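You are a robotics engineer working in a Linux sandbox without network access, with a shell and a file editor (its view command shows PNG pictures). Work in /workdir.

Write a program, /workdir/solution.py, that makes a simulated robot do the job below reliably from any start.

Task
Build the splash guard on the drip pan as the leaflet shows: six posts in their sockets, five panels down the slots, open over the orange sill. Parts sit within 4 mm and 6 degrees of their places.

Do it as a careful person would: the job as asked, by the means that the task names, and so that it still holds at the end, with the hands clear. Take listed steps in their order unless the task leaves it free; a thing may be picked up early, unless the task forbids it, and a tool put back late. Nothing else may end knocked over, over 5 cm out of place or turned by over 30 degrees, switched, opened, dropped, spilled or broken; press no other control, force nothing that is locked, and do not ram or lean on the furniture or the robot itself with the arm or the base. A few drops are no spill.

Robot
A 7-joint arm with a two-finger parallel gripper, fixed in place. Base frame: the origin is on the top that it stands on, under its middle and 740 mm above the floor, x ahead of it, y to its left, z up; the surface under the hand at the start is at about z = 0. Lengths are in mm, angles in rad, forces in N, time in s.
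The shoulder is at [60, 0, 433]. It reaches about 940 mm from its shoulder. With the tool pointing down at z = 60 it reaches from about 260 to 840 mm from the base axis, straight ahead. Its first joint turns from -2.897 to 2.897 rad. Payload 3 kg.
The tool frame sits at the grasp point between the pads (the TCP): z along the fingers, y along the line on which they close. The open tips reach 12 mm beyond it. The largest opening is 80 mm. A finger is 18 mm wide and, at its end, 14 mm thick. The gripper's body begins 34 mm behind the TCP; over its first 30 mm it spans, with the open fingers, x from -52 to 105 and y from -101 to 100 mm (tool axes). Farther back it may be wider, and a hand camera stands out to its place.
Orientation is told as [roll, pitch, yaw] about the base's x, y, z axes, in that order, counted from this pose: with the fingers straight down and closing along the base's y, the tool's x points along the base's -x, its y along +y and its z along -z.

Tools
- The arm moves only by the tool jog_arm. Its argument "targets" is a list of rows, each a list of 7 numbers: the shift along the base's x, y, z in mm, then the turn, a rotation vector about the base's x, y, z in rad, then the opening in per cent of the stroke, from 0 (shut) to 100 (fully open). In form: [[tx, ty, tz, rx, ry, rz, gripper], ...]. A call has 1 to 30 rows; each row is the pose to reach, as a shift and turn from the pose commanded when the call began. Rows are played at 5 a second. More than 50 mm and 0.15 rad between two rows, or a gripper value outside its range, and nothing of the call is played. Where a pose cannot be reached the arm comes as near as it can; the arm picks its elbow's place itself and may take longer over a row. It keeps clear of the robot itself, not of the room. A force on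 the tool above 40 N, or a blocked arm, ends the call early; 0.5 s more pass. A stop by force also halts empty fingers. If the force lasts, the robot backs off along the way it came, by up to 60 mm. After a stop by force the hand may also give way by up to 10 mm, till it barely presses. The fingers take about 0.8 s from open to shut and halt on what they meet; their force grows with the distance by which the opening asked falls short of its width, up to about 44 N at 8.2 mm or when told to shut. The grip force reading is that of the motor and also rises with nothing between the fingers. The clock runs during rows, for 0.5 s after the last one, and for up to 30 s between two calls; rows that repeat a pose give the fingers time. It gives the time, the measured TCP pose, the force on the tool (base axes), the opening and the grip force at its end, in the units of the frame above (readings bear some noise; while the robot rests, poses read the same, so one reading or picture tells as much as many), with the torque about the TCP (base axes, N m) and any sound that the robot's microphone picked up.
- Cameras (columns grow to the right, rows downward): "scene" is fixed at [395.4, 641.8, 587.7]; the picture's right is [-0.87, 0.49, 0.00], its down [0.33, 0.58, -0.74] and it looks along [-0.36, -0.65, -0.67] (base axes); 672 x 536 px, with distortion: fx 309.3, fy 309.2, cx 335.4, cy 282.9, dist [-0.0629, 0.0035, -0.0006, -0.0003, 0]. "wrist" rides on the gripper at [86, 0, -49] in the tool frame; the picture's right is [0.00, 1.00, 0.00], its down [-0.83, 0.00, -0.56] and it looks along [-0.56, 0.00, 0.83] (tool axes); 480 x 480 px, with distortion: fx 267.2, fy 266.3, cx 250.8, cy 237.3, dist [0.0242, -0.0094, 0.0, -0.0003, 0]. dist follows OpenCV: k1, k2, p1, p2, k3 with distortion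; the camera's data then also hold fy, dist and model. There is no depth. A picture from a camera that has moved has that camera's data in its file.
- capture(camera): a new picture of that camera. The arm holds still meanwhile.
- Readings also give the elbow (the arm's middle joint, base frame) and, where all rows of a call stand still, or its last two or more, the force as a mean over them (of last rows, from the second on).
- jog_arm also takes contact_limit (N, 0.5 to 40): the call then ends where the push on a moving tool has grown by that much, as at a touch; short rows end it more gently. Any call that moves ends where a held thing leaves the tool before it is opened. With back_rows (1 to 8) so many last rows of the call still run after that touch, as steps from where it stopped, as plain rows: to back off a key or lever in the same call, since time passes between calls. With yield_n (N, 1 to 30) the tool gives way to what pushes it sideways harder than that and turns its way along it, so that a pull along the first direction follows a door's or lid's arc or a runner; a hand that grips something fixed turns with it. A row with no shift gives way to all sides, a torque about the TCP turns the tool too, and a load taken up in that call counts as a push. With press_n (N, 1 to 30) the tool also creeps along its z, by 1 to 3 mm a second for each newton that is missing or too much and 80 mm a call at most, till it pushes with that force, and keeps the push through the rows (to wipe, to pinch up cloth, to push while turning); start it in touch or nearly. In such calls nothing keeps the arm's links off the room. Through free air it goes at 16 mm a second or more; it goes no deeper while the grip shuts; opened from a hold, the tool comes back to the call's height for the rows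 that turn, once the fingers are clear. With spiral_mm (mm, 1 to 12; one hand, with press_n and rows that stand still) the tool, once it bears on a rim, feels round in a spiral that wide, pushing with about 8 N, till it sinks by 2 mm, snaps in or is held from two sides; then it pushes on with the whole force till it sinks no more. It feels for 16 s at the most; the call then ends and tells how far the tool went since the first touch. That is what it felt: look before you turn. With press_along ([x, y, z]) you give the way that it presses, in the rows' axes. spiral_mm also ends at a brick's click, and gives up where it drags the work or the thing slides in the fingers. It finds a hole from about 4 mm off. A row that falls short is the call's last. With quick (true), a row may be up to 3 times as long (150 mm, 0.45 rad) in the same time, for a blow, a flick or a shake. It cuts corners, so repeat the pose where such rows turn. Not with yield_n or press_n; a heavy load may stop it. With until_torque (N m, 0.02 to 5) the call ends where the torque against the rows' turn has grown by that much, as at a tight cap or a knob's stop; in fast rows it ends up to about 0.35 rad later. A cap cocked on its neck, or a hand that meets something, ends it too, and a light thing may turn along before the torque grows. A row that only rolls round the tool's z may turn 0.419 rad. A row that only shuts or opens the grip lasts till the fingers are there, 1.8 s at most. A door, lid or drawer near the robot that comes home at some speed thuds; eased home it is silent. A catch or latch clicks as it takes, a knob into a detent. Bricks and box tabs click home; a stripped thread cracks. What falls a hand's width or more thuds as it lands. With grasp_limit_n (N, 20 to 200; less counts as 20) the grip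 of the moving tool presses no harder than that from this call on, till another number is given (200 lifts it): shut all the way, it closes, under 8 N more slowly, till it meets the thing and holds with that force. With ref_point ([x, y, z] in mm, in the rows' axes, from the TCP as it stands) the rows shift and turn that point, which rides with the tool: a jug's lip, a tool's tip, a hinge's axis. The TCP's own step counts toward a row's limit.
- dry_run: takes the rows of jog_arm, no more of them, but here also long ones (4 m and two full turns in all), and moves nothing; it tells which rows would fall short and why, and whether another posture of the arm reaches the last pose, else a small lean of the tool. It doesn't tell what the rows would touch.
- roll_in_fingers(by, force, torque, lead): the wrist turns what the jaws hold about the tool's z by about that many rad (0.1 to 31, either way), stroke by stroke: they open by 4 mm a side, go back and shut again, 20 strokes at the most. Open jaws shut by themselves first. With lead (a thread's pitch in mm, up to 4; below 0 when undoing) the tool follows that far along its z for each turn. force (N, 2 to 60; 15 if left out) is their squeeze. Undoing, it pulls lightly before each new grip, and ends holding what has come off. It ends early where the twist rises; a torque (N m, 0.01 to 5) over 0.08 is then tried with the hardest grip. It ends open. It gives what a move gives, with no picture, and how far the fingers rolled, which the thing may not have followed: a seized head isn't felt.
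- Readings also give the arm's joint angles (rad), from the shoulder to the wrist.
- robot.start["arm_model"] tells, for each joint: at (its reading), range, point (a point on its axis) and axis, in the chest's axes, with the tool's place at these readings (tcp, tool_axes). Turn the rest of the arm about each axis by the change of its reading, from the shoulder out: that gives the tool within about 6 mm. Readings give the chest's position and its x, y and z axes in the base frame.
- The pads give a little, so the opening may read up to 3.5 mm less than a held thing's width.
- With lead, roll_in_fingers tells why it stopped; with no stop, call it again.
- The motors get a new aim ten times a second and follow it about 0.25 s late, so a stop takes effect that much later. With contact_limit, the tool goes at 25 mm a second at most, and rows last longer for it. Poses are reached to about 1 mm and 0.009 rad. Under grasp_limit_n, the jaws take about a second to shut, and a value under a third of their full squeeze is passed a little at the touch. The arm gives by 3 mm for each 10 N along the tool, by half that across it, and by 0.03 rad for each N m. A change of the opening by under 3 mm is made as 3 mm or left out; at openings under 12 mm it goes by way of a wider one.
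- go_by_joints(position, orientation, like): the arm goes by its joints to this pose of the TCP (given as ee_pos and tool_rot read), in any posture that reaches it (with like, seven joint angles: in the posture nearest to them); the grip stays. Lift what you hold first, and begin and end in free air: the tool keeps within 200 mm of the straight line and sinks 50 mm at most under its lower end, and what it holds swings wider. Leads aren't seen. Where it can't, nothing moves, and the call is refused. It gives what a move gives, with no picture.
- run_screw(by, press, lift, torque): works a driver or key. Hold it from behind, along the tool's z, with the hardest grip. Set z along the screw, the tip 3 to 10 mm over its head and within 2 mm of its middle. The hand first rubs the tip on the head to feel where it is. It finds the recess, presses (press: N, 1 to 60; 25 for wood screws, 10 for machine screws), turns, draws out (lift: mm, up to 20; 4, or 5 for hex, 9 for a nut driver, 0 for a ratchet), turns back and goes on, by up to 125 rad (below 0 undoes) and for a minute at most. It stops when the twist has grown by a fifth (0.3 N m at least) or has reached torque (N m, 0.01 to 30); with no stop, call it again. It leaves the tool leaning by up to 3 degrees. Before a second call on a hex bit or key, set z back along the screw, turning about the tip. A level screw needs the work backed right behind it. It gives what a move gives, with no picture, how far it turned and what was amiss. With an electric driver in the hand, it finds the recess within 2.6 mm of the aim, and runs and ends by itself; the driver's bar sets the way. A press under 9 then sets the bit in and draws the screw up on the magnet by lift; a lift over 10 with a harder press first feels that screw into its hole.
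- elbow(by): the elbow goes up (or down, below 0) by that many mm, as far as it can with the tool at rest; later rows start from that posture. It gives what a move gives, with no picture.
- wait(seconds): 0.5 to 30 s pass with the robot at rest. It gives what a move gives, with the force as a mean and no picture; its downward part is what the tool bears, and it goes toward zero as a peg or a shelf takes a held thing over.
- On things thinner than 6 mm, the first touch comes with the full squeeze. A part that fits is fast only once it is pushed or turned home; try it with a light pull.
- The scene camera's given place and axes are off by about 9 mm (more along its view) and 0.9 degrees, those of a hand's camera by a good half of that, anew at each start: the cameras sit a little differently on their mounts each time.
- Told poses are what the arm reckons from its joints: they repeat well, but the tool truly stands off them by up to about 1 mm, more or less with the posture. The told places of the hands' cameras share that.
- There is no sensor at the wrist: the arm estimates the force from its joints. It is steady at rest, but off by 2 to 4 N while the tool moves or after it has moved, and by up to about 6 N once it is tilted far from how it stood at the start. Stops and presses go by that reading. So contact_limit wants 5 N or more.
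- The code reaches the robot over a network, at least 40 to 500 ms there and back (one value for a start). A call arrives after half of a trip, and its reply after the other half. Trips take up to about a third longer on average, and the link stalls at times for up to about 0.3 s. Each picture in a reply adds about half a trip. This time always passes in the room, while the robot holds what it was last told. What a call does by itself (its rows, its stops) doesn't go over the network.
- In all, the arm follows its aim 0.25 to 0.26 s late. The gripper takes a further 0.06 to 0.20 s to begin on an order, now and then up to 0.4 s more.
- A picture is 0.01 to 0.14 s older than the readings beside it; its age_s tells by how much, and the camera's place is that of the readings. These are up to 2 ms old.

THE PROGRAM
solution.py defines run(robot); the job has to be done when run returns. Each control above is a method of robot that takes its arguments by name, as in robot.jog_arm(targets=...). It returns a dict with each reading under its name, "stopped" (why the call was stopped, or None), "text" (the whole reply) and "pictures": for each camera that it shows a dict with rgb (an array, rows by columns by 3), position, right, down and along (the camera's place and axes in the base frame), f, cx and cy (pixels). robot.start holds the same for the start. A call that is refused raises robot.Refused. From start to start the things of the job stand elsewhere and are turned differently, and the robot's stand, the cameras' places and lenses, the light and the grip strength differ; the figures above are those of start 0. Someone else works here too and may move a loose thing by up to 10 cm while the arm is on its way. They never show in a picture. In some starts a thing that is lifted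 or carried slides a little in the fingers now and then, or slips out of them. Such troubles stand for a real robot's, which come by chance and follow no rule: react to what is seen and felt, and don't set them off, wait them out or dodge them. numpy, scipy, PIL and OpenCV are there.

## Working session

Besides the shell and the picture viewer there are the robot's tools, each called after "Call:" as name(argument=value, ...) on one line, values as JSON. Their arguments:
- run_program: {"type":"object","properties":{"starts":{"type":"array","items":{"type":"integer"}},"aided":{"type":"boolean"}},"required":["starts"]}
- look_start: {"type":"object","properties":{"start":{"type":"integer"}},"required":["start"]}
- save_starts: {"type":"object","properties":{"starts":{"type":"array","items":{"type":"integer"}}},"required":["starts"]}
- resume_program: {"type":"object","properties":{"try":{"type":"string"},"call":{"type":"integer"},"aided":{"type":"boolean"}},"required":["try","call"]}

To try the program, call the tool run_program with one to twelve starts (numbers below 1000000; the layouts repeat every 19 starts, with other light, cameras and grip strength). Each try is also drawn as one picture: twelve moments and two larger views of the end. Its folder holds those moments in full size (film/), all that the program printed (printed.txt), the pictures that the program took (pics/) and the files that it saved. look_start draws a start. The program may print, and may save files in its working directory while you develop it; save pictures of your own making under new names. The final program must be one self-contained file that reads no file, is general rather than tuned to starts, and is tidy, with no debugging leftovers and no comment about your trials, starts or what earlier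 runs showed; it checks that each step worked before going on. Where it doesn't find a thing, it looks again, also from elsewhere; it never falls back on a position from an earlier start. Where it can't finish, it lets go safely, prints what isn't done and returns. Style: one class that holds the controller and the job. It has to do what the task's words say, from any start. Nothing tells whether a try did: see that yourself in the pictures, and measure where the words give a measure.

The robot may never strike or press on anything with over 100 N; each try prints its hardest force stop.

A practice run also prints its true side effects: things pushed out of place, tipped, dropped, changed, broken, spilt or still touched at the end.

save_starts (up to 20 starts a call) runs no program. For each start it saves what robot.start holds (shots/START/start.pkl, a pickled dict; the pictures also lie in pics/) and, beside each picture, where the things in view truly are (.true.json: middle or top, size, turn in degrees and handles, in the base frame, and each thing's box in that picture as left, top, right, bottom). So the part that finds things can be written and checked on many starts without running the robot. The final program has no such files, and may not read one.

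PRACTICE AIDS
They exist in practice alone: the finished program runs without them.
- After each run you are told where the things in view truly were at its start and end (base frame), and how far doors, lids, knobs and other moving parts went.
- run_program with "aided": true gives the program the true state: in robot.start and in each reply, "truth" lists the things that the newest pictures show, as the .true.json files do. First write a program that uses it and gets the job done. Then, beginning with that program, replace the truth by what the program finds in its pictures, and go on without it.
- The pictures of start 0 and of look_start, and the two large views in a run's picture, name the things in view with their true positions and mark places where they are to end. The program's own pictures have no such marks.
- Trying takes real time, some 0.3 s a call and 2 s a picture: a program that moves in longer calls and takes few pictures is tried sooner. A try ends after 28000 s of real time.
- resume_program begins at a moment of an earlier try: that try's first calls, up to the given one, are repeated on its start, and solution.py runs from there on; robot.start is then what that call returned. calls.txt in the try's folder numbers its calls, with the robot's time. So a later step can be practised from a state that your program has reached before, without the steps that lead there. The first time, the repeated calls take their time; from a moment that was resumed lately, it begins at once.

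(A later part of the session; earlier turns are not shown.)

```bash
cd /workdir && cat src/44_recovery.py src/48_work.py
```

```text
    # ------------------------------------------------------------ recovering a part that has fallen

    def find_fallen(self, kind):
        """The lying frame of a part that is neither in the stock nor in a seat."""
        taken = np.array([(frame @ kind.lying)[:3, 3] for frame in self.standing_parts(kind)] + [-1000 * UP])

        def is_free(frames):
            places = frames[:, :3, 3]
            local = apply(inverse(self.board), places)
            lowest = places[:, 2] - np.abs(frames[:, 2, :3]) @ kind.extent - kind.thickness / 2
            return ((np.linalg.norm((places[:, None] - taken) * (1, 1, 0.4), axis=2).min(1) > 26) & (lowest > -6)
                    & (box_distance(local, LEAFLET_STEPS[:1] + [(0, 20, 0), (0, 0, 200)]) > 0)
                    & (np.linalg.norm((places - self.chain.points[0])[:, :2], axis=1) > 150))

        best, best_mark, store = None, 0.6, apply(self.board, np.mean(kind.store, 0))
        around = [apply(self.board, (x, y, 0)) for y in (-150, 120) for x in (-480, -180, 180, 480)]
        for place in [store if self.lost_at is None else self.lost_at, store, self.pan[:3, 3]] + around:
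            yaws = ALL_ROUND + self.random.random() * ALL_ROUND[1]
            views = list(self.views_of(np.r_[place[:2], 20], 300, 130, yaws))
            if len(views) < 2:
                continue
            lying, mark = search_fallen(views, kind, place, 220, is_free, self.random)
            for turned in (0.0, np.pi / 12):
                if mark > 0.4:
                    close = [*self.views_of(lying[:3, 3], 210, 110, yaws + turned), *views][:3]
                    lying, mark = search_fallen(close, kind, lying[:3, 3], 70, is_free, self.random)
                    if mark > best_mark:
                        best, best_mark = lying, mark
                    if best_mark > 0.7:
                        return best
        if best is None:
            raise Setback(f"a {kind.name} is not to be found")
        return best

    def room_round(self, points):
        """How far the points keep from everything tall, as seen from above."""
        return np.linalg.norm((points[:, None] - self.obstacles())[..., :2], axis=2).min()

    def spare_spots(self):
        """Ways to lay a post on the board beside the holder, with level and free ground round it."""
        spots = [self.board @ upright((x, y, BOARD_Z), yaw) for x, y in SPARE_SPOTS for yaw in ALL_ROUND]
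        areas = [plan_grid(spot, 60, 25, 10).reshape(-1, 3) for spot in spots]
        return [spot @ pose(POST_RADIUS * UP) @ inverse(POST_LYING) for spot, area in zip(spots, areas)
                if (self.ground_under(area) == BOARD_Z).all() and self.room_round(area) > 25]

    def stand_up(self, lying):
        """Returns a lying post to the holder. If it lies aslant or ill for that, it is first laid beside the holder."""
        kind, opening = self.posts, 36.0
        ground = self.ground_under(apply(lying, [(-30, 0, 0), (45, 0, 0)]))
        is_flat = ground[0] == ground[1] and -9 < lying[2, 3] - POST_RADIUS - ground[0] < 5
        if is_flat:
            lying = upright(np.r_[lying[:2, 3], ground[0] + POST_RADIUS], yaw_of(lying))
        part = lying @ inverse(POST_LYING)
        leans = [*product([0], (-0.31, 0, 0.35, 0.66)), *product([np.pi], (-0.31, -0.14, 0, 0.35, 0.55))]
        styles = list(product((37, 20, 0, -20), leans))
        grasps = [POST_LYING @ hand_pose((offset, 0, 3 + 5 * abs(tilt)), yaw, tilt) for offset, (yaw, tilt) in styles]
        paths = [self.lift_path(kind, part, grasp) for grasp in grasps]
        costs = self.crowding([path[0] for path in paths], opening=opening)
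        costs += [abs(offset - 20) / 40 for offset, _ in styles]
        costs[[self.ground_room(path[0], finger_ends(opening)) < 0 for path in paths]] = np.inf
        standing = [self.board @ upright(HOLDER_AT + (*hole, HOLDER_TOP_Z), yaw)
                    for hole in HOLDER_GRID for yaw in ALL_ROUND]
        onward = np.full(len(grasps), np.inf)
        for k in np.flatnonzero(np.isfinite(self.path_costs(paths, costs))):
            if is_flat and grasps[k][2, 2] < 0.01 and np.isfinite(onward).sum() < 3:
                ends = [self.lift_path(kind, frame, grasps[k]) for frame in standing]
                onward[k] = self.path_costs(ends, self.crowding([end[0] for end in ends])).min()
        self.misses.append(lying[:3, 3])
        choice = self.travel_to_best(paths, costs + np.minimum(onward, 100))
        self.opening = opening
        self.glide(paths[choice][1])
        self.lower(paths[choice][0][2, 3])
        self.grip(kind, part)
        self.glide(paths[choice][1], paths[choice][-1])
        self.set_down(standing if np.isfinite(onward[choice]) else self.spare_spots())
        kind.stock = None

    def resting(self, lying, load=(0, 0, 0)):
        """The frame in which the ground bears a panel that lies at this place and is pressed down at that point."""
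        heights = self.ground_under(apply(lying, PANEL_FACE)) + PANEL_THICK / 2
        slope_x, slope_y, height = linprog(load + UP, -PANEL_FACE - UP, -heights, bounds=(None, None)).x
        slant = turn(np.arctan([slope_y, -slope_x, 0]))
        return upright(np.r_[lying[:2, 3], height], yaw_of(lying)) @ pose(rotation=slant)

    def settled(self, lying):
        """The frame in which a panel was seen, corrected by how the ground there can bear it."""
        rests = [self.resting(shifted(lying, shift)) for shift in [0 * UP, *5 * heading(np.arange(8) * np.pi / 4)]]
        best = min(rests, key=lambda rest: np.dot(gap(rest, lying), (1, 80)))
        return shifted(best, (lying - best)[:3, 3] * (1, 1, 0)) if np.dot(gap(best, lying), (1, 80)) < 14 else lying

    def pinch_plans(self, lying):
        """Ways to pinch a lying panel: for each its poses, as a function of roll, push and depth, a path and a cost.

        It costs more if the panel lies aslant, and more again if it may rock or tip as it is pushed.
        """
        def tipping(frame, load):
            return np.linalg.norm(self.resting(frame, load)[:3, 2] - lying[:3, 2])

        part, plans = lying @ inverse(PANEL_LYING), []
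        rocking = max(tipping(lying, 0.45 * load) for load in PRESS_POINTS[1:])
        for half in HALVES:
            edge = lying @ half @ pose((0, -PANEL_HEIGHT / 2, PANEL_THICK / 2))
            unrest = 60 * np.linalg.norm(lying[:2, 2]) + 40 * rocking + 15 * self.misses_at(lying)
            unrest += 100 * max(tipping(shifted(lying, push * edge[:3, 1]), half[:3, 1] * reach)
                                for push, reach in ((8, 38), (22, 0)))
            for yaw, tilt in product((0, np.pi), (0, 0.2, -0.2)):
                hand = hand_pose((0, STROKE / 2, FINGER_END * math.cos(tilt) - 9 * abs(tilt)), yaw, tilt)

                def poses(roll, push, depth, edge=edge, hand=hand):
                    return shifted(edge @ pose(-depth * UP, turn([roll, 0, 0])) @ hand, push * edge[:3, 1] * (1, 1, 0))

                start, end = poses(PINCH_ROLL, -6, 1), poses(0, 16, 3)
                room, spare = (min(self.ground_room(tool, finger_ends(STROKE, margin)) for tool in (start, end))
                               for margin in (0, 5))
                cost = self.crowding([start, end], opening=STROKE).max()
                cost += 10 * abs(tilt) + 1.5 * np.clip(7 - spare, 0, 10)
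                path = self.lift_path(self.panels, part, inverse(part) @ start)
                plans.append((poses, [end] + path, cost + unrest if room > -2 else np.inf))
        ways, paths, costs = zip(*plans)
        return ways, paths, np.array(costs)

    def slides_freely(self, lying, load, end):
        """Whether a lying panel, pressed down at that point, gets to the end without running into anything."""
        distance, angle = gap(*(upright(frame[:3, 3], yaw_of(frame)) for frame in (lying, end)))
        room = min(self.room_round(apply(lying, PANEL_FACE)) - 2, 6)
        frames = [between(lying, end, share) for share in np.linspace(0, 1, 2 + int((distance + 70 * angle) / 8))]
        for here, there in zip(frames, frames[1:]):
            resting = self.resting(here, load)
            before = apply(resting, 1.06 * PANEL_FACE)
            after = apply(there @ inverse(here), before)
            is_blocked = (self.ground_under(after) > np.maximum(before[:, 2] + 4, self.ground_under(before))).any()
            turns_aslant = angle > 0.1 and resting[2, 2] < 0.999
            if is_blocked or turns_aslant or self.room_round(apply(there, PANEL_FACE)) < room:
                return False
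        return True

    def drag_plans(self, lying, load, end):
        """Paths on which the fingertips slide a lying panel, their costs, and the opening: wide if it is to turn."""
        spin = np.angle(np.exp(1j * (yaw_of(end) - yaw_of(lying))))
        opening, yaws = (60.0, (3, 9)) if abs(spin) > 0.1 else (0.0, range(12))
        first, last = (apply(self.resting(frame, load), load) + UP * (FINGER_END + 2) for frame in (lying, end))
        part, paths, costs = lying @ inverse(PANEL_LYING), [], []
        for tilt, yaw in product((0.0, 0.35, 0.7), yaw_of(lying) + np.array(yaws) * np.pi / 6):
            start, stop = hand_pose(first, yaw, tilt), hand_pose(last, yaw + spin, tilt)
            trail = [between(stop, start, share) for share in (0.0, 0.33, 0.67)]
            paths.append(trail + self.lift_path(self.panels, part, inverse(part) @ start))
            costs.append(self.crowding(trail + [start], opening=opening).max() + 6 * tilt)
        return paths, costs, opening

    def rack_rests(self):
        """Frames in which a panel lies squarely across both rails, with room for the fingers between them."""
        return [self.board @ pose(RACK_AT + (0, y, GROUND[-1, 1, 2] + PANEL_THICK / 2)) @ half @ inverse(PANEL_LYING)
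                for y in (-40, -10, 20, 50) for half in HALVES]

    def slide_ends(self, lying):
        """Where a lying panel might be slid: a spread of places round it, the rack, and the roomiest in the pan."""
        shifts = (10 + 190 * self.random.random((400, 1)) ** 2) * heading(self.random.uniform(0, 2 * np.pi, 400))
        spins = self.random.uniform(-1.6, 1.6, 400) * (self.random.random(400) < 0.6) * (lying[2, 2] > 0.999)
        ends = [upright(lying[:3, 3] + shift, yaw_of(lying) + spin) for shift, spin in zip(shifts, spins)]
        ends += [rest @ PANEL_LYING for rest in self.rack_rests()]
        ends += [self.pan @ upright(13 * way * heading(yaw + np.pi / 2), yaw)
                 for yaw in ALL_ROUND[::2] for way in (-1, 1)]
        return [self.resting(end) for end in ends if end[:3, 0] @ lying[:3, 0] > -0.03]

    def drag_point(self, lying, loads, end):
        """The first of these points of a lying panel by which it can be slid to the end, or None."""
        return next((load for load in loads if self.slides_freely(lying, load, end)
                     and self.path_costs(*self.drag_plans(lying, load, end)[:2]).min() < 60), None)

    def better_place(self, lying):
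        """Where to press on a lying panel and where to slide it for an easier pinch; None if it lies best as it is.

        If no single slide allows a pinch, the panel goes to the middle of the pan, where there is room to turn it.
        """
        best, least = None, self.path_costs(*self.pinch_plans(lying)[1:]).min()
        if least < 10:
            return None
        loads = [load for load in PRESS_POINTS if self.path_costs(*self.drag_plans(lying, load, lying)[:2]).min() < 60]
        ends = self.slide_ends(lying)
        plans = [self.pinch_plans(end)[1:] for end in ends]
        efforts = [5 + np.dot(gap(lying, end), (1 / 30, 1)) for end in ends]
        guesses = [effort + 3 + costs.min() + max(340 - self.reach_to(end), 0) / 5
                   for effort, (_, costs), end in zip(efforts, plans, ends)]
        for k in np.argsort(guesses):
            load = self.drag_point(lying, loads, ends[k]) if guesses[k] < least else None
            cost = np.inf if load is None else efforts[k] + self.path_costs(*plans[k]).min()
            if cost < least:
                best, least = (load, ends[k]), cost
        if np.isfinite(least):
            return best
        middle = self.resting(upright(self.pan[:3, 3], yaw_of(lying)))
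        load = self.drag_point(lying, loads, middle)
        return None if load is None else (load, middle)

    def drag(self, lying, load, end):
        """Slides a lying panel along under the fingertips."""
        paths, costs, opening = self.drag_plans(lying, load, end)
        stop, _, _, start, above, *_, top = paths[self.travel_to_best(paths, costs)]
        self.opening = opening
        self.glide(above)
        self.lower(start[2, 3] - 12, 6)
        self.bear_down(shifted(stop, UP * (self.aim - stop)[2, 3]), contact_limit=22)
        self.lost_at = end[:3, 3]
        self.glide(shifted(self.aim, 30 * UP), shifted(self.aim, (top - start)[:3, 3]))

    def pinch(self, lying):
        """Takes a lying panel by its long edges: one finger pushes it on till the other drops past its far edge."""
        ways, paths, costs = self.pinch_plans(lying)
        choice = self.travel_to_best(paths, costs)
        poses = ways[choice]
        self.misses.append(lying[:3, 3])
        self.open_wide()
        self.glide(shifted(poses(PINCH_ROLL, -6, 0), 14 * UP))
        self.jog(poses(PINCH_ROLL, -6, 5), step=2, contact_limit=6)
        depth = (poses(PINCH_ROLL, -6, 0) - self.tool)[:3, 3] @ lying[:3, 2]
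        if depth < -2:
            raise Setback("the finger does not get beside the panel")
        levelling = [poses(PINCH_ROLL * (1 - share), 10 + 5 * share, depth + 1.7 * share)
                     for share in np.linspace(0, 1, 8)]
        self.jog(poses(PINCH_ROLL, -6, depth), *levelling, step=3)
        self.jog(poses(0, 16, depth + 6), step=1)
        before, depth = depth, (poses(0, 16, 0) - self.tool)[:3, 3] @ lying[:3, 2]
        if depth < before + 0.5:
            raise Setback("the other finger does not get beside the panel")
        self.jog(poses(0, 16, depth + 1))
        self.grip(self.pinched, lying @ inverse(PANEL_LYING), poses(0, 0, max(depth, PANEL_THICK)))
        self.glide(shifted(self.aim, 30 * UP), paths[choice][-1])
        if depth < 7:
            self.deepen()
        self.sight_held(self.look())

    def deepen(self):
        """Rests a panel that is pinched by the very fingertips on the rails, and slides the fingers farther past it."""
        shifts = self.rest_at(self.rack_rests())
        part = self.tool @ self.held.frame
        self.set_opening(STROKE)
        self.jog(shifted(self.aim, -8 * UP), step=1, contact_limit=25)
        self.grip(self.pinched, part)
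        self.glide(*(shifted(self.aim, shift) for shift in shifts))

    def level_cost(self, number):
        """What it costs to bring a pinched panel into that seat, with the hand lying level beside the guard."""
        kind, held = self.pinched, inverse(PANEL_LYING @ hand_pose((0, 0, FINGER_TIP), 0.0))
        plans = [self.seat_path(kind, self.seat(kind, number) @ turned, held) for turned in kind.turns]
        return self.path_costs(*zip(*plans)).min() + max(350 - self.reach_to(self.seat(kind, number)), 0) / 20

    def reseat(self, lying):
        """Brings a lying panel into the empty seat that suits a level hand best, sighted past the panel's end."""
        kind = self.pinched
        cost, number = min((self.level_cost(number), number) for number in self.empty_seats(kind))
        if not np.isfinite(cost):
            raise OutOfReach("no empty seat leaves room for a level hand")
        self.pinch(lying)
        for view in islice(self.views_of_seat(self.seat(kind, number), 220, 25), 1):
            self.track_pan(view, self.seat(kind, number))
        self.install(number)

    def prop_of(self, part):
        """The frame of the panel in the rack against which this one leans, or None."""
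        local = inverse(self.board) @ part
        is_leaning = part[2, 2] < 0.9 and abs(local[0, 0]) > 0.94 and abs(local[0, 3] - RACK_AT[0]) < 45
        is_propped = is_leaning and len(self.empty_seats(self.panels)) > 1
        return self.board @ pose((RACK_AT[0], local[1, 3], RACK_TOP_Z)) if is_propped else None

    def shove(self, part, prop):
        """Pushes a leaning panel along till a corner of its prop stands free, and tells where it is then."""
        offset, side = (inverse(prop) @ part)[0, 3], -np.sign(prop[:3, 1] @ part[:3, 2])
        paths, ends = [], []
        for way, quarter in product((1, -1), range(4)):
            reach, aside = (PANEL_LENGTH / 2 + 14, 22) if quarter % 2 else (PANEL_LENGTH / 2 + 9, 34)
            first, last = way * offset + 10, min(way * offset, -SHOVE)
            start, stop = (prop @ hand_pose((way * (reach + x), side * aside, -24), quarter * np.pi / 2)
                           for x in (first, last))
            paths.append([stop] + self.lift_path(self.panels, prop, inverse(prop) @ start))
            ends.append(shifted(part, prop[:3, 0] * (way * last - offset)))
        choice = self.travel_to_best(paths, [self.crowding(path[:2], opening=0).max() for path in paths])
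        stop, start, above, *_, top = paths[choice]
        self.opening = 0
        self.glide(shifted(above, 15 * UP))
        self.glide(start, stop, step=4, contact_limit=8)
        self.glide(start, above, top)
        return ends[choice]

    def take_leaning(self, lying, seat):
        """Takes a panel that stands on an edge or, if another one props it up, that one."""
        kind = self.panels
        part = max((lying @ half @ inverse(PANEL_LYING) for half in HALVES), key=lambda frame: frame[2, 3])
        prop = self.prop_of(part)
        kind.stock = [part @ pose(-4 * UP)] if prop is None else [prop, self.shove(part, prop)]
        self.fetch(kind, kind.stock[0], seat, look_again=False)
        kind.stock = None

    def recover(self, kind, seat):
        """Finds a part that has fallen and takes the next step towards a seat."""
        kind.stock = []
        lying = self.find_fallen(kind)
        self.lost_at = lying[:3, 3]
        if kind is self.posts:
            self.stand_up(lying)
        elif lying[2, 2] < 0.8:
            self.take_leaning(lying, seat)
        else:
            lying = self.settled(lying)
            slide = self.better_place(lying)
            self.drag(lying, *slide) if slide else self.reseat(lying)

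    # ------------------------------------------------------------ the job

    def inspect(self):
        """Looks which seats are filled: over the whole pan, and from close by wherever that comes as a surprise."""
        view = self.find_pan()
        for kind in (self.posts, self.panels):
            for number in range(len(kind.seats)):
                expected = number in kind.placed
                if self.shows_seated(kind, number, view) != expected and self.is_seated(kind, number) != expected:
                    kind.placed ^= {number}

    def get_clear(self):
        """Raises the hand into free air from wherever it has stopped."""
        if self.held and abs(self.width - self.held.kind.thickness) > 2:
            self.held, self.lost_at = None, self.tool[:3, 3]
        if not self.held and self.width > 2:
            self.opening = min(max(self.width + 6, 30), STROKE)
        self.jog(shifted(self.aim, UP * max(0, 215 - self.aim[2, 3])))

    def regain_footing(self):
        """After a setback: looks again at what may have changed."""
        self.get_clear()
        self.posts.stock = self.panels.stock = None
        if self.held and abs(self.held.home[2, 2]) < 0.6:
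            self.put_back()
        if self.calibrated:
            self.inspect()

    def missing(self):
        return [(kind, number) for kind in (self.posts, self.panels) for number in self.empty_seats(kind)]

    def next_seat(self):
        """Posts come first, and seats near the wall. Those that a fallen panel could be brought to come last."""
        def urgency(number):
            awkwardness = min(self.level_cost(number), 20) if kind is self.panels else 0
            return awkwardness, (inverse(self.board) @ self.seat(kind, number))[1, 3]

        kind = self.posts if self.empty_seats(self.posts) else self.panels
        return kind, max(self.empty_seats(kind), key=urgency)

    def take(self, kind, seat):
        """Gets a part into the fingers, or sees to one that has fallen if the stock has no more."""
        if not kind.stock:
            kind.stock = self.survey_holder() if kind is self.posts else self.survey_rack()
        part = min(kind.stock, key=self.misses_at, default=None)
        if part is not None and self.misses_at(part) % 5 < 2:
            return self.fetch(kind, part, seat)
        if part is not None:
            self.misses.append(part[:3, 3])
        self.recover(kind, seat)

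    def deliver(self, first):
        """Installs the held part in that seat or, if the grip does not allow it, in another; else puts it back."""
        for number in sorted(self.empty_seats(self.held.kind), key=lambda number: number != first):
            try:
                return self.install(number)
            except OutOfReach:
                if not self.held:
                    raise
        self.put_back()
        raise OutOfReach("no seat is within reach of this grip")

    def step(self):
        """Does the next piece of the job; tells whether all of it is done."""
        if not self.calibrated:
            self.find_board()
            self.find_pan()
            self.calibrate()
        if not self.missing():
            self.inspect()
            return not self.missing()
        kind, number = self.next_seat()
        if self.held and self.held.kind is not kind:
            self.put_back()
        if not self.held:
            self.take(kind, self.seat(kind, number))
        if self.held:
            self.deliver(number)
        return False

    def release(self):
        """Sets the held part down on whatever lies below it."""
        if self.held:
            self.lower(BOARD_Z + FINGER_END, 6)
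            self.let_go()

    def give_up(self):
        """Lets go safely and tells what is left to do."""
        for action in (self.get_clear, self.put_back, self.release, self.get_clear):
            try:
                action()
            except self.setbacks as setback:
                print(f"Setback: {setback}.")
        left = [f"{kind.name} {number + 1}" for kind, number in self.missing()]
        print("Not done:", f"not in place: {', '.join(left)}." if left else "the last look over the guard.")

    def build(self):
        """Works step by step, as long as setbacks are followed by progress."""
        patience, fewest, is_upset = PATIENCE, len(self.missing()), False
        while patience:
            patience -= 1
            try:
                if is_upset:
                    self.regain_footing()
                    is_upset = False
                if self.step():
                    return print("The splash guard is built.")
            except self.setbacks as setback:
                print(f"Setback: {setback}.")
                is_upset = True
            if len(self.missing()) < fewest:
                patience, fewest = PATIENCE, len(self.missing())
        self.give_up()


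def run(robot):
    GuardBuilder(robot).build()
```

Call:
run_program(starts=[1031,1032,1033,1034,1035,1036,1037,1038,1039,1040,1041,1042])

```text
start 1031: the program ran to its end; ended at 360 s after 244 calls; force stops 0; side effects: none; picture: runs/076_start1031/film.png
truly, at the start (base frame, mm): hexagonal drip pan middle [335.0, -185.0, 27.0], turned 97.0 degrees; slotted corner post middle [703.0, -265.0, 60.0], turned 180.0 degrees; slotted corner post middle [638.0, -265.0, 60.0], turned -155.0 degrees; slotted corner post middle [573.0, -265.0, 60.0], turned -130.0 degrees; slotted corner post middle [703.0, -355.0, 60.0], turned -105.0 degrees; slotted corner post middle [638.0, -355.0, 60.0], turned -80.0 degrees; slotted corner post middle [573.0, -355.0, 60.0], turned -55.0 degrees; guard panel middle [33.0, -215.0, 48.0], turned 180.0 degrees; guard panel middle [33.0, -263.0, 48.0], turned 180.0 degrees; guard panel middle [33.0, -311.0, 48.0], turned 180.0 degrees; guard panel middle [33.0, -359.0, 48.0], turned 180.0 degrees; guard panel middle [33.0, -407.0, 48.0], turned 180.0 degrees; splash guard leaflet middle [333.0, -583.0, 133.0], turned 180.0 degrees; splash guard kit board middle [333.0, -315.0, 14.0], turned 180.0 degrees
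truly, at the end (base frame, mm): hexagonal drip pan middle [335.0, -186.0, 27.0], turned 98.0 degrees; slotted corner post middle [442.0, -104.0, 66.0], turned 157.0 degrees; slotted corner post middle [460.0, -238.0, 66.0], turned -143.0 degrees; slotted corner post middle [353.0, -320.0, 66.0], turned 158.0 degrees; slotted corner post middle [317.0, -53.0, 66.0], turned 98.0 degrees; slotted corner post middle [210.0, -135.0, 66.0], turned 37.0 degrees; slotted corner post middle [228.0, -269.0, 66.0], turned 98.0 degrees; guard panel middle [380.0, -79.0, 72.0], turned -23.0 degrees; guard panel middle [264.0, -94.0, 72.0], turned -143.0 degrees; guard panel middle [219.0, -203.0, 72.0], turned 97.0 degrees; guard panel middle [406.0, -279.0, 72.0], turned -142.0 degrees; guard panel middle [291.0, -295.0, 72.0], turned 158.0 degrees; splash guard kit board middle [333.0, -315.0, 14.0], turned 180.0 degrees
The splash guard is built.

start 1032: the program ran to its end; ended at 403 s after 241 calls; force stops 0; side effects: none; picture: runs/076_start1032/film.png
truly, at the start (base frame, mm): hexagonal drip pan middle [444.0, 59.0, 27.0], turned 46.0 degrees; slotted corner post middle [720.0, 345.0, 60.0], turned -135.0 degrees; slotted corner post middle [674.0, 299.0, 60.0], turned -110.0 degrees; slotted corner post middle [628.0, 253.0, 60.0], turned -85.0 degrees; slotted corner post middle [783.0, 281.0, 60.0], turned -60.0 degrees; slotted corner post middle [738.0, 235.0, 60.0], turned -35.0 degrees; slotted corner post middle [692.0, 189.0, 60.0], turned -10.0 degrees; guard panel middle [211.0, -93.0, 48.0], turned -135.0 degrees; guard panel middle [245.0, -127.0, 48.0], turned -135.0 degrees; guard panel middle [279.0, -161.0, 48.0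], turned -135.0 degrees; guard panel middle [312.0, -195.0, 48.0], turned -135.0 degrees; guard panel middle [346.0, -229.0, 48.0], turned -135.0 degrees; splash guard kit board middle [494.0, 48.0, 14.0], turned -135.0 degrees; splash guard leaflet middle [683.0, -141.0, 133.0], turned -135.0 degrees
truly, at the end (base frame, mm): hexagonal drip pan middle [445.0, 58.0, 27.0], turned 46.0 degrees; slotted corner post middle [315.0, 91.0, 66.0], turned 46.0 degrees; slotted corner post middle [352.0, -39.0, 66.0], turned 106.0 degrees; slotted corner post middle [482.0, -72.0, 66.0], turned 166.0 degrees; slotted corner post middle [408.0, 188.0, 66.0], turned -14.0 degrees; slotted corner post middle [540.0, 155.0, 66.0], turned -74.0 degrees; slotted corner post middle [577.0, 25.0, 66.0], turned -14.0 degrees; guard panel middle [474.0, 172.0, 72.0], turned 166.0 degrees; guard panel middle [362.0, 140.0, 72.0], turned 46.0 degrees; guard panel middle [334.0, 26.0, 72.0], turned -74.0 degrees; guard panel middle [558.0, 90.0, 72.0], turned -74.0 degrees; guard panel middle [417.0, -56.0, 72.0], turned 166.0 degrees; splash guard kit board middle [494.0, 48.0, 14.0], turned -135.0 degrees; splash guard leaflet middle [683.0, -141.0, 133.0], turned -135.0 degrees
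Setback: stopped in row 4: the held thing left the tool; the commanded pose is now the measured one.
The splash guard is built.

start 1033: the program ran to its end; ended at 341 s after 239 calls; force stops 0; side effects: none; picture: runs/076_start1033/film.png
truly, at the start (base frame, mm): hexagonal drip pan middle [401.0, -185.0, 27.0], turned -2.0 degrees; slotted corner post middle [803.0, -265.0, 60.0], turned 180.0 degrees; slotted corner post middle [738.0, -265.0, 60.0], turned -155.0 degrees; slotted corner post middle [673.0, -265.0, 60.0], turned -130.0 degrees; slotted corner post middle [803.0, -355.0, 60.0], turned -105.0 degrees; slotted corner post middle [738.0, -355.0, 60.0], turned -80.0 degrees; slotted corner post middle [673.0, -355.0, 60.0], turned -55.0 degrees; guard panel middle [133.0, -215.0, 48.0], turned 180.0 degrees; guard panel middle [133.0, -263.0, 48.0], turned 180.0 degrees; guard panel middle [133.0, -311.0, 48.0], turned 180.0 degrees; guard panel middle [133.0, -359.0, 48.0], turned 180.0 degrees; guard panel middle [133.0, -407.0, 48.0], turned 180.0 degrees; splash guard kit board middle [433.0, -315.0, 14.0], turned 180.0 degrees; splash guard leaflet middle [433.0, -583.0, 133.0], turned 180.0 degrees
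truly, at the end (base frame, mm): hexagonal drip pan middle [401.0, -185.0, 27.0], turned -2.0 degrees; slotted corner post middle [473.0, -71.0, 66.0], turned 58.0 degrees; slotted corner post middle [536.0, -189.0, 66.0], turned -122.0 degrees; slotted corner post middle [465.0, -304.0, 66.0], turned 178.0 degrees; slotted corner post middle [338.0, -66.0, 66.0], turned 118.0 degrees; slotted corner post middle [266.0, -180.0, 66.0], turned 178.0 degrees; slotted corner post middle [329.0, -299.0, 66.0], turned -122.0 degrees; guard panel middle [405.0, -68.0, 72.0], turned 178.0 degrees; guard panel middle [505.0, -130.0, 72.0], turned -62.0 degrees; guard panel middle [302.0, -123.0, 72.0], turned -122.0 degrees; guard panel middle [297.0, -239.0, 72.0], turned 118.0 degrees; guard panel middle [500.0, -247.0, 72.0], turned -122.0 degrees; splash guard kit board middle [433.0, -315.0, 14.0], turned 180.0 degrees; splash guard leaflet middle [433.0, -583.0, 133.0], turned 180.0 degrees
The splash guard is built.

start 1034: the program ran to its end; ended at 336 s after 229 calls; force stops 0; side effects: none; picture: runs/076_start1034/film.png
truly, at the start (base frame, mm): hexagonal drip pan middle [476.0, 152.0, 27.0], turned -64.0 degrees; slotted corner post middle [755.0, 380.0, 60.0], turned -135.0 degrees; slotted corner post middle [709.0, 334.0, 60.0], turned -110.0 degrees; slotted corner post middle [663.0, 288.0, 60.0], turned -85.0 degrees; slotted corner post middle [819.0, 317.0, 60.0], turned -60.0 degrees; slotted corner post middle [773.0, 271.0, 60.0], turned -35.0 degrees; slotted corner post middle [727.0, 225.0, 60.0], turned -10.0 degrees; guard panel middle [246.0, -58.0, 48.0], turned -135.0 degrees; guard panel middle [280.0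, -92.0, 48.0], turned -135.0 degrees; guard panel middle [314.0, -126.0, 48.0], turned -135.0 degrees; guard panel middle [348.0, -160.0, 48.0], turned -135.0 degrees; guard panel middle [382.0, -194.0, 48.0], turned -135.0 degrees; splash guard kit board middle [529.0, 83.0, 14.0], turned -135.0 degrees; splash guard leaflet middle [718.0, -106.0, 133.0], turned -135.0 degrees
truly, at the end (base frame, mm): hexagonal drip pan middle [476.0, 152.0, 27.0], turned -64.0 degrees; slotted corner post middle [342.0, 161.0, 66.0], turned 56.0 degrees; slotted corner post middle [400.0, 40.0, 66.0], turned 115.0 degrees; slotted corner post middle [535.0, 30.0, 66.0], turned 176.0 degrees; slotted corner post middle [417.0, 273.0, 66.0], turned -124.0 degrees; slotted corner post middle [552.0, 263.0, 66.0], turned -64.0 degrees; slotted corner post middle [610.0, 142.0, 66.0], turned -4.0 degrees; guard panel middle [380.0, 218.0, 72.0], turned -124.0 degrees; guard panel middle [485.0, 268.0, 72.0], turned -4.0 degrees; guard panel middle [582.0, 202.0, 72.0], turned -64.0 degrees; guard panel middle [468.0, 35.0, 72.0], turned -4.0 degrees; guard panel middle [573.0, 86.0, 72.0], turned -124.0 degrees; splash guard kit board middle [529.0, 83.0, 14.0], turned -135.0 degrees; splash guard leaflet middle [718.0, -106.0, 133.0], turned -135.0 degrees
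The splash guard is built.

start 1035: the program ran to its end; ended at 4113 s after 2386 calls; force stops 0; side effects: none; picture: runs/076_start1035/film.png
truly, at the start (base frame, mm): hexagonal drip pan middle [484.0, 162.0, 27.0], turned -154.0 degrees; slotted corner post middle [755.0, 380.0, 60.0], turned -135.0 degrees; slotted corner post middle [709.0, 334.0, 60.0], turned -110.0 degrees; slotted corner post middle [663.0, 288.0, 60.0], turned -85.0 degrees; slotted corner post middle [819.0, 317.0, 60.0], turned -60.0 degrees; slotted corner post middle [773.0, 271.0, 60.0], turned -35.0 degrees; slotted corner post middle [727.0, 225.0, 60.0], turned -10.0 degrees; guard panel middle [246.0, -58.0, 48.0], turned -135.0 degrees; guard panel middle [280.0, -92.0, 48.0], turned -135.0 degrees; guard panel middle [314.0, -126.0, 48.0], turned -135.0 degrees; guard panel middle [348.0, -160.0, 48.0], turned -135.0 degrees; guard panel middle [382.0, -194.0, 48.0], turned -135.0 degrees; splash guard leaflet middle [718.0, -106.0, 133.0], turned -135.0 degrees; splash guard kit board middle [529.0, 83.0, 14.0], turned -135.0 degrees
truly, at the end (base frame, mm): hexagonal drip pan middle [469.0, 288.0, 26.0], turned 151.0 degrees; slotted corner post middle [584.0, 359.0, 66.0], turned 151.0 degrees; slotted corner post middle [585.0, 224.0, 71.0], turned -149.0 degrees; slotted corner post middle [470.0, 155.0, 69.0], turned 151.0 degrees; slotted corner post middle [466.0, 425.0, 60.0], turned 91.0 degrees; slotted corner post middle [350.0, 355.0, 59.0], turned 151.0 degrees; slotted corner post middle [352.0, 221.0, 63.0], turned -149.0 degrees; guard panel middle [385.0, 380.0, 87.0], turned -40.0 degrees; guard panel middle [584.0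, 291.0, 74.0], turned -89.0 degrees; guard panel middle [351.0, 287.0, 67.0], turned -89.0 degrees; guard panel middle [527.0, 190.0, 76.0], turned -149.0 degrees; guard panel middle [410.0, 188.0, 72.0], turned 151.0 degrees
Setback: the panel does not enter its seat.
Setback: the pan is not where it was.
Setback: the pan is not where it was.
Setback: the pan is not where it was.
Setback: the pan is not where it was.
Setback: the pan is not where it was.
Setback: the pan is not where it was.
Setback: the panel is not seen in its seat.
Setback: a panel is not to be found.
Setback: a panel is not to be found.
Setback: a panel is not to be found.
Setback: a panel is not to be found.
Setback: a panel is not to be found.
Setback: a panel is not to be found.
Setback: a panel is not to be found.
Setback: a panel is not to be found.
Setback: the arm was blocked (arm near the robot's body); the commanded pose is now the measured one.
Setback: a panel is not to be found.
Setback: a panel is not to be found.
Setback: a panel is not to be found.
Not done: not in place: panel 1.

start 1036: the program ran to its end; ended at 380 s after 234 calls; force stops 0; side effects: none; picture: runs/076_start1036/film.png
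truly, at the start (base frame, mm): hexagonal drip pan middle [355.0, -239.0, 27.0], turned -95.0 degrees; slotted corner post middle [753.0, -265.0, 60.0], turned 180.0 degrees; slotted corner post middle [688.0, -265.0, 60.0], turned -155.0 degrees; slotted corner post middle [623.0, -265.0, 60.0], turned -130.0 degrees; slotted corner post middle [753.0, -355.0, 60.0], turned -105.0 degrees; slotted corner post middle [688.0, -355.0, 60.0], turned -80.0 degrees; slotted corner post middle [623.0, -355.0, 60.0], turned -55.0 degrees; guard panel middle [83.0, -215.0, 48.0], turned 180.0 degrees; guard panel middle [83.0, -263.0, 48.0], turned 180.0 degrees; guard panel middle [83.0, -311.0, 48.0], turned 180.0 degrees; guard panel middle [83.0, -359.0, 48.0], turned 180.0 degrees; guard panel middle [83.0, -407.0, 48.0], turned 180.0 degrees; splash guard kit board middle [383.0, -315.0, 14.0], turned 180.0 degrees; splash guard leaflet middle [383.0, -583.0, 133.0], turned 180.0 degrees
truly, at the end (base frame, mm): hexagonal drip pan middle [356.0, -239.0, 27.0], turned -95.0 degrees; slotted corner post middle [245.0, -162.0, 66.0], turned 25.0 degrees; slotted corner post middle [233.0, -296.0, 66.0], turned 85.0 degrees; slotted corner post middle [344.0, -374.0, 66.0], turned 144.0 degrees; slotted corner post middle [368.0, -105.0, 66.0], turned 85.0 degrees; slotted corner post middle [478.0, -183.0, 66.0], turned -95.0 degrees; slotted corner post middle [466.0, -317.0, 66.0], turned -35.0 degrees; guard panel middle [424.0, -144.0, 72.0], turned -35.0 degrees; guard panel middle [473.0, -250.0, 72.0], turned -95.0 degrees; guard panel middle [307.0, -134.0, 72.0], turned 25.0 degrees; guard panel middle [289.0, -335.0, 72.0], turned 145.0 degrees; guard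 panel middle [405.0, -346.0, 72.0], turned -155.0 degrees; splash guard kit board middle [383.0, -315.0, 14.0], turned 180.0 degrees; splash guard leaflet middle [383.0, -583.0, 133.0], turned 180.0 degrees
The splash guard is built.

start 1037: the program ran to its end; ended at 382 s after 257 calls; force stops 0; side effects: none; picture: runs/076_start1037/film.png
truly, at the start (base frame, mm): hexagonal drip pan middle [529.0, 83.0, 27.0], turned -135.0 degrees; slotted corner post middle [755.0, 380.0, 60.0], turned -135.0 degrees; slotted corner post middle [709.0, 334.0, 60.0], turned -110.0 degrees; slotted corner post middle [663.0, 288.0, 60.0], turned -85.0 degrees; slotted corner post middle [819.0, 317.0, 60.0], turned -60.0 degrees; slotted corner post middle [773.0, 271.0, 60.0], turned -35.0 degrees; slotted corner post middle [727.0, 225.0, 60.0], turned -10.0 degrees; guard panel middle [246.0, -58.0, 48.0], turned -135.0 degrees; guard panel middle [280.0, -92.0, 48.0], turned -135.0 degrees; guard panel middle [314.0, -126.0, 48.0], turned -135.0 degrees; guard panel middle [348.0, -160.0, 48.0], turned -135.0 degrees; guard panel middle [382.0, -194.0, 48.0], turned -135.0 degrees; splash guard leaflet middle [718.0, -106.0, 133.0], turned -135.0 degrees; splash guard kit board middle [529.0, 83.0, 14.0], turned -135.0 degrees
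truly, at the end (base frame, mm): hexagonal drip pan middle [529.0, 84.0, 27.0], turned -135.0 degrees; slotted corner post middle [399.0, 118.0, 66.0], turned 46.0 degrees; slotted corner post middle [435.0, -12.0, 66.0], turned 105.0 degrees; slotted corner post middle [660.0, 49.0, 66.0], turned -135.0 degrees; slotted corner post middle [494.0, 214.0, 66.0], turned -135.0 degrees; slotted corner post middle [625.0, 180.0, 66.0], turned -75.0 degrees; slotted corner post middle [565.0, -47.0, 66.0], turned -75.0 degrees; guard panel middle [559.0, 197.0, 72.0], turned -15.0 degrees; guard panel middle [500.0, -30.0, 72.0], turned 165.0 degrees; guard panel middle [417.0, 54.0, 72.0], turned -75.0 degrees; guard panel middle [643.0, 115.0, 72.0], turned -75.0 degrees; guard panel middle [613.0, 1.0, 72.0], turned -135.0 degrees; splash guard kit board middle [529.0, 83.0, 14.0], turned -135.0 degrees; splash guard leaflet middle [718.0, -106.0, 133.0], turned -135.0 degrees
Setback: stopped in row 4: the held thing left the tool; the commanded pose is now the measured one.
Setback: stopped in row 3: the held thing left the tool; the commanded pose is now the measured one.
The splash guard is built.

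start 1038: the program ran to its end; ended at 355 s after 232 calls; force stops 0; side effects: none; picture: runs/076_start1038/film.png
truly, at the start (base frame, mm): hexagonal drip pan middle [494.0, 64.0, 27.0], turned 33.0 degrees; slotted corner post middle [755.0, 380.0, 60.0], turned -135.0 degrees; slotted corner post middle [709.0, 334.0, 60.0], turned -110.0 degrees; slotted corner post middle [663.0, 288.0, 60.0], turned -85.0 degrees; slotted corner post middle [819.0, 317.0, 60.0], turned -60.0 degrees; slotted corner post middle [773.0, 271.0, 60.0], turned -35.0 degrees; slotted corner post middle [727.0, 225.0, 60.0], turned -10.0 degrees; guard panel middle [246.0, -58.0, 48.0], turned -135.0 degrees; guard panel middle [280.0, -92.0, 48.0], turned -135.0 degrees; guard panel middle [314.0, -126.0, 48.0], turned -135.0 degrees; guard panel middle [348.0, -160.0, 48.0], turned -135.0 degrees; guard panel middle [382.0, -194.0, 48.0], turned -135.0 degrees; splash guard kit board middle [529.0, 83.0, 14.0], turned -135.0 degrees; splash guard leaflet middle [718.0, -106.0, 133.0], turned -135.0 degrees
truly, at the end (base frame, mm): hexagonal drip pan middle [495.0, 64.0, 27.0], turned 33.0 degrees; slotted corner post middle [489.0, 199.0, 66.0], turned -147.0 degrees; slotted corner post middle [609.0, 138.0, 66.0], turned 153.0 degrees; slotted corner post middle [616.0, 3.0, 66.0], turned -147.0 degrees; slotted corner post middle [375.0, 126.0, 66.0], turned 153.0 degrees; slotted corner post middle [382.0, -9.0, 66.0], turned -147.0 degrees; slotted corner post middle [501.0, -70.0, 66.0], turned -87.0 degrees; guard panel middle [432.0, 162.0, 72.0], turned -147.0 degrees; guard panel middle [549.0, 168.0, 72.0], turned -27.0 degrees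; guard panel middle [379.0, 59.0, 72.0], turned -87.0 degrees; guard panel middle [441.0, -39.0, 72.0], turned 153.0 degrees; guard panel middle [613.0, 70.0, 72.0], turned -87.0 degrees; splash guard kit board middle [529.0, 83.0, 14.0], turned -135.0 degrees; splash guard leaflet middle [718.0, -106.0, 133.0], turned -135.0 degrees
The splash guard is built.

start 1039: the program ran to its end; ended at 324 s after 232 calls; force stops 0; side effects: none; picture: runs/076_start1039/film.png
truly, at the start (base frame, mm): hexagonal drip pan middle [497.0, 153.0, 27.0], turned 52.0 degrees; slotted corner post middle [755.0, 380.0, 60.0], turned -135.0 degrees; slotted corner post middle [709.0, 335.0, 60.0], turned -110.0 degrees; slotted corner post middle [663.0, 289.0, 60.0], turned -85.0 degrees; slotted corner post middle [819.0, 317.0, 60.0], turned -60.0 degrees; slotted corner post middle [773.0, 271.0, 60.0], turned -35.0 degrees; slotted corner post middle [727.0, 225.0, 60.0], turned -10.0 degrees; guard panel middle [246.0, -58.0, 48.0], turned -135.0 degrees; guard panel middle [280.0, -92.0, 48.0], turned -135.0 degrees; guard panel middle [314.0, -126.0, 48.0], turned -135.0 degrees; guard panel middle [348.0, -160.0, 48.0], turned -135.0 degrees; guard panel middle [382.0, -194.0, 48.0], turned -135.0 degrees; splash guard kit board middle [529.0, 83.0, 14.0], turned -135.0 degrees
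truly, at the end (base frame, mm): hexagonal drip pan middle [497.0, 154.0, 27.0], turned 52.0 degrees; slotted corner post middle [363.0, 173.0, 66.0], turned 52.0 degrees; slotted corner post middle [413.0, 47.0, 66.0], turned -128.0 degrees; slotted corner post middle [547.0, 28.0, 66.0], turned 172.0 degrees; slotted corner post middle [446.0, 279.0, 66.0], turned -128.0 degrees; slotted corner post middle [580.0, 260.0, 66.0], turned -68.0 degrees; slotted corner post middle [630.0, 135.0, 66.0], turned -8.0 degrees; guard panel middle [404.0, 226.0, 72.0], turned -128.0 degrees; guard panel middle [513.0, 270.0, 72.0], turned -8.0 degrees; guard panel middle [388.0, 110.0, 72.0], turned -68.0 degrees; guard panel middle [605.0, 198.0, 72.0], turned -68.0 degrees; guard panel middle [480.0, 38.0, 72.0], turned -8.0 degrees; splash guard kit board middle [529.0, 83.0, 14.0], turned -135.0 degrees; splash guard leaflet middle [718.0, -106.0, 133.0], turned -135.0 degrees
The splash guard is built.

start 1040: the program ran to its end; ended at 359 s after 243 calls; force stops 0; side effects: none; picture: runs/076_start1040/film.png
truly, at the start (base frame, mm): hexagonal drip pan middle [384.0, 73.0, 27.0], turned -54.0 degrees; slotted corner post middle [685.0, 310.0, 60.0], turned -135.0 degrees; slotted corner post middle [639.0, 264.0, 60.0], turned -110.0 degrees; slotted corner post middle [593.0, 218.0, 60.0], turned -85.0 degrees; slotted corner post middle [748.0, 246.0, 60.0], turned -60.0 degrees; slotted corner post middle [702.0, 200.0, 60.0], turned -35.0 degrees; slotted corner post middle [656.0, 154.0, 60.0], turned -10.0 degrees; guard panel middle [175.0, -129.0, 48.0], turned -135.0 degrees; guard panel middle [209.0, -163.0, 48.0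], turned -135.0 degrees; guard panel middle [243.0, -197.0, 48.0], turned -135.0 degrees; guard panel middle [277.0, -231.0, 48.0], turned -135.0 degrees; guard panel middle [311.0, -265.0, 48.0], turned -135.0 degrees; splash guard kit board middle [458.0, 13.0, 14.0], turned -135.0 degrees; splash guard leaflet middle [647.0, -177.0, 133.0], turned -135.0 degrees
truly, at the end (base frame, mm): hexagonal drip pan middle [384.0, 73.0, 27.0], turned -54.0 degrees; slotted corner post middle [250.0, 60.0, 66.0], turned 66.0 degrees; slotted corner post middle [329.0, -50.0, 66.0], turned 126.0 degrees; slotted corner post middle [463.0, -36.0, 66.0], turned -174.0 degrees; slotted corner post middle [306.0, 183.0, 66.0], turned -114.0 degrees; slotted corner post middle [440.0, 196.0, 66.0], turned -55.0 degrees; slotted corner post middle [519.0, 86.0, 66.0], turned 6.0 degrees; guard panel middle [373.0, 190.0, 72.0], turned -174.0 degrees; guard panel middle [480.0, 141.0, 72.0], turned -54.0 degrees; guard panel middle [278.0, 121.0, 72.0], turned -114.0 degrees; guard panel middle [396.0, -43.0, 72.0], turned -174.0 degrees; guard panel middle [491.0, 26.0, 72.0], turned -115.0 degrees; splash guard kit board middle [458.0, 13.0, 14.0], turned -135.0 degrees
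The splash guard is built.

start 1041: the program ran to its end; ended at 358 s after 230 calls; force stops 0; side effects: none; picture: runs/076_start1041/film.png
truly, at the start (base frame, mm): hexagonal drip pan middle [487.0, 165.0, 27.0], turned 123.0 degrees; slotted corner post middle [755.0, 380.0, 60.0], turned -135.0 degrees; slotted corner post middle [709.0, 334.0, 60.0], turned -110.0 degrees; slotted corner post middle [663.0, 288.0, 60.0], turned -85.0 degrees; slotted corner post middle [819.0, 317.0, 60.0], turned -60.0 degrees; slotted corner post middle [773.0, 271.0, 60.0], turned -35.0 degrees; slotted corner post middle [727.0, 225.0, 60.0], turned -10.0 degrees; guard panel middle [246.0, -58.0, 48.0], turned -135.0 degrees; guard panel middle [280.0, -92.0, 48.0], turned -135.0 degrees; guard panel middle [314.0, -126.0, 48.0], turned -135.0 degrees; guard panel middle [348.0, -160.0, 48.0], turned -135.0 degrees; guard panel middle [382.0, -194.0, 48.0], turned -135.0 degrees; splash guard kit board middle [529.0, 83.0, 14.0], turned -135.0 degrees; splash guard leaflet middle [718.0, -106.0, 133.0], turned -135.0 degrees
truly, at the end (base frame, mm): hexagonal drip pan middle [487.0, 166.0, 27.0], turned 123.0 degrees; slotted corner post middle [352.0, 160.0, 66.0], turned 63.0 degrees; slotted corner post middle [425.0, 46.0, 66.0], turned -118.0 degrees; slotted corner post middle [560.0, 52.0, 66.0], turned -177.0 degrees; slotted corner post middle [414.0, 280.0, 66.0], turned -117.0 degrees; slotted corner post middle [549.0, 286.0, 66.0], turned -57.0 degrees; slotted corner post middle [622.0, 172.0, 66.0], turned 2.0 degrees; guard panel middle [384.0, 220.0, 72.0], turned -117.0 degrees; guard panel middle [482.0, 283.0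, 72.0], turned 3.0 degrees; guard panel middle [388.0, 103.0, 72.0], turned -58.0 degrees; guard panel middle [493.0, 49.0, 72.0], turned 2.0 degrees; guard panel middle [591.0, 112.0, 72.0], turned -117.0 degrees; splash guard kit board middle [529.0, 83.0, 14.0], turned -135.0 degrees; splash guard leaflet middle [718.0, -106.0, 133.0], turned -135.0 degrees
The splash guard is built.

start 1042: the program ran to its end; ended at 328 s after 232 calls; force stops 0; side effects: none; picture: runs/076_start1042/film.png
truly, at the start (base frame, mm): hexagonal drip pan middle [433.0, -197.0, 27.0], turned 87.0 degrees; slotted corner post middle [803.0, -265.0, 60.0], turned 180.0 degrees; slotted corner post middle [738.0, -265.0, 60.0], turned -155.0 degrees; slotted corner post middle [673.0, -265.0, 60.0], turned -130.0 degrees; slotted corner post middle [803.0, -355.0, 60.0], turned -105.0 degrees; slotted corner post middle [738.0, -355.0, 60.0], turned -80.0 degrees; slotted corner post middle [673.0, -355.0, 60.0], turned -55.0 degrees; guard panel middle [133.0, -215.0, 48.0], turned 180.0 degrees; guard panel middle [133.0, -263.0, 48.0], turned 180.0 degrees; guard panel middle [133.0, -311.0, 48.0], turned 180.0 degrees; guard panel middle [133.0, -359.0, 48.0], turned 180.0 degrees; guard panel middle [133.0, -407.0, 48.0], turned 180.0 degrees; splash guard kit board middle [433.0, -315.0, 14.0], turned 180.0 degrees
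truly, at the end (base frame, mm): hexagonal drip pan middle [433.0, -196.0, 27.0], turned 87.0 degrees; slotted corner post middle [320.0, -123.0, 66.0], turned 27.0 degrees; slotted corner post middle [314.0, -258.0, 66.0], turned -153.0 degrees; slotted corner post middle [427.0, -331.0, 66.0], turned 147.0 degrees; slotted corner post middle [440.0, -61.0, 66.0], turned 87.0 degrees; slotted corner post middle [554.0, -134.0, 66.0], turned -93.0 degrees; slotted corner post middle [547.0, -269.0, 66.0], turned -33.0 degrees; guard panel middle [498.0, -98.0, 72.0], turned -33.0 degrees; guard panel middle [380.0, -92.0, 72.0], turned -153.0 degrees; guard panel middle [317.0, -190.0, 72.0], turned -93.0 degrees; guard panel middle [371.0, -295.0, 72.0], turned -33.0 degrees; guard panel middle [487.0, -300.0, 72.0], turned -153.0 degrees; splash guard kit board middle [433.0, -315.0, 14.0], turned 180.0 degrees; splash guard leaflet middle [433.0, -583.0, 133.0], turned 180.0 degrees
The splash guard is built.
```

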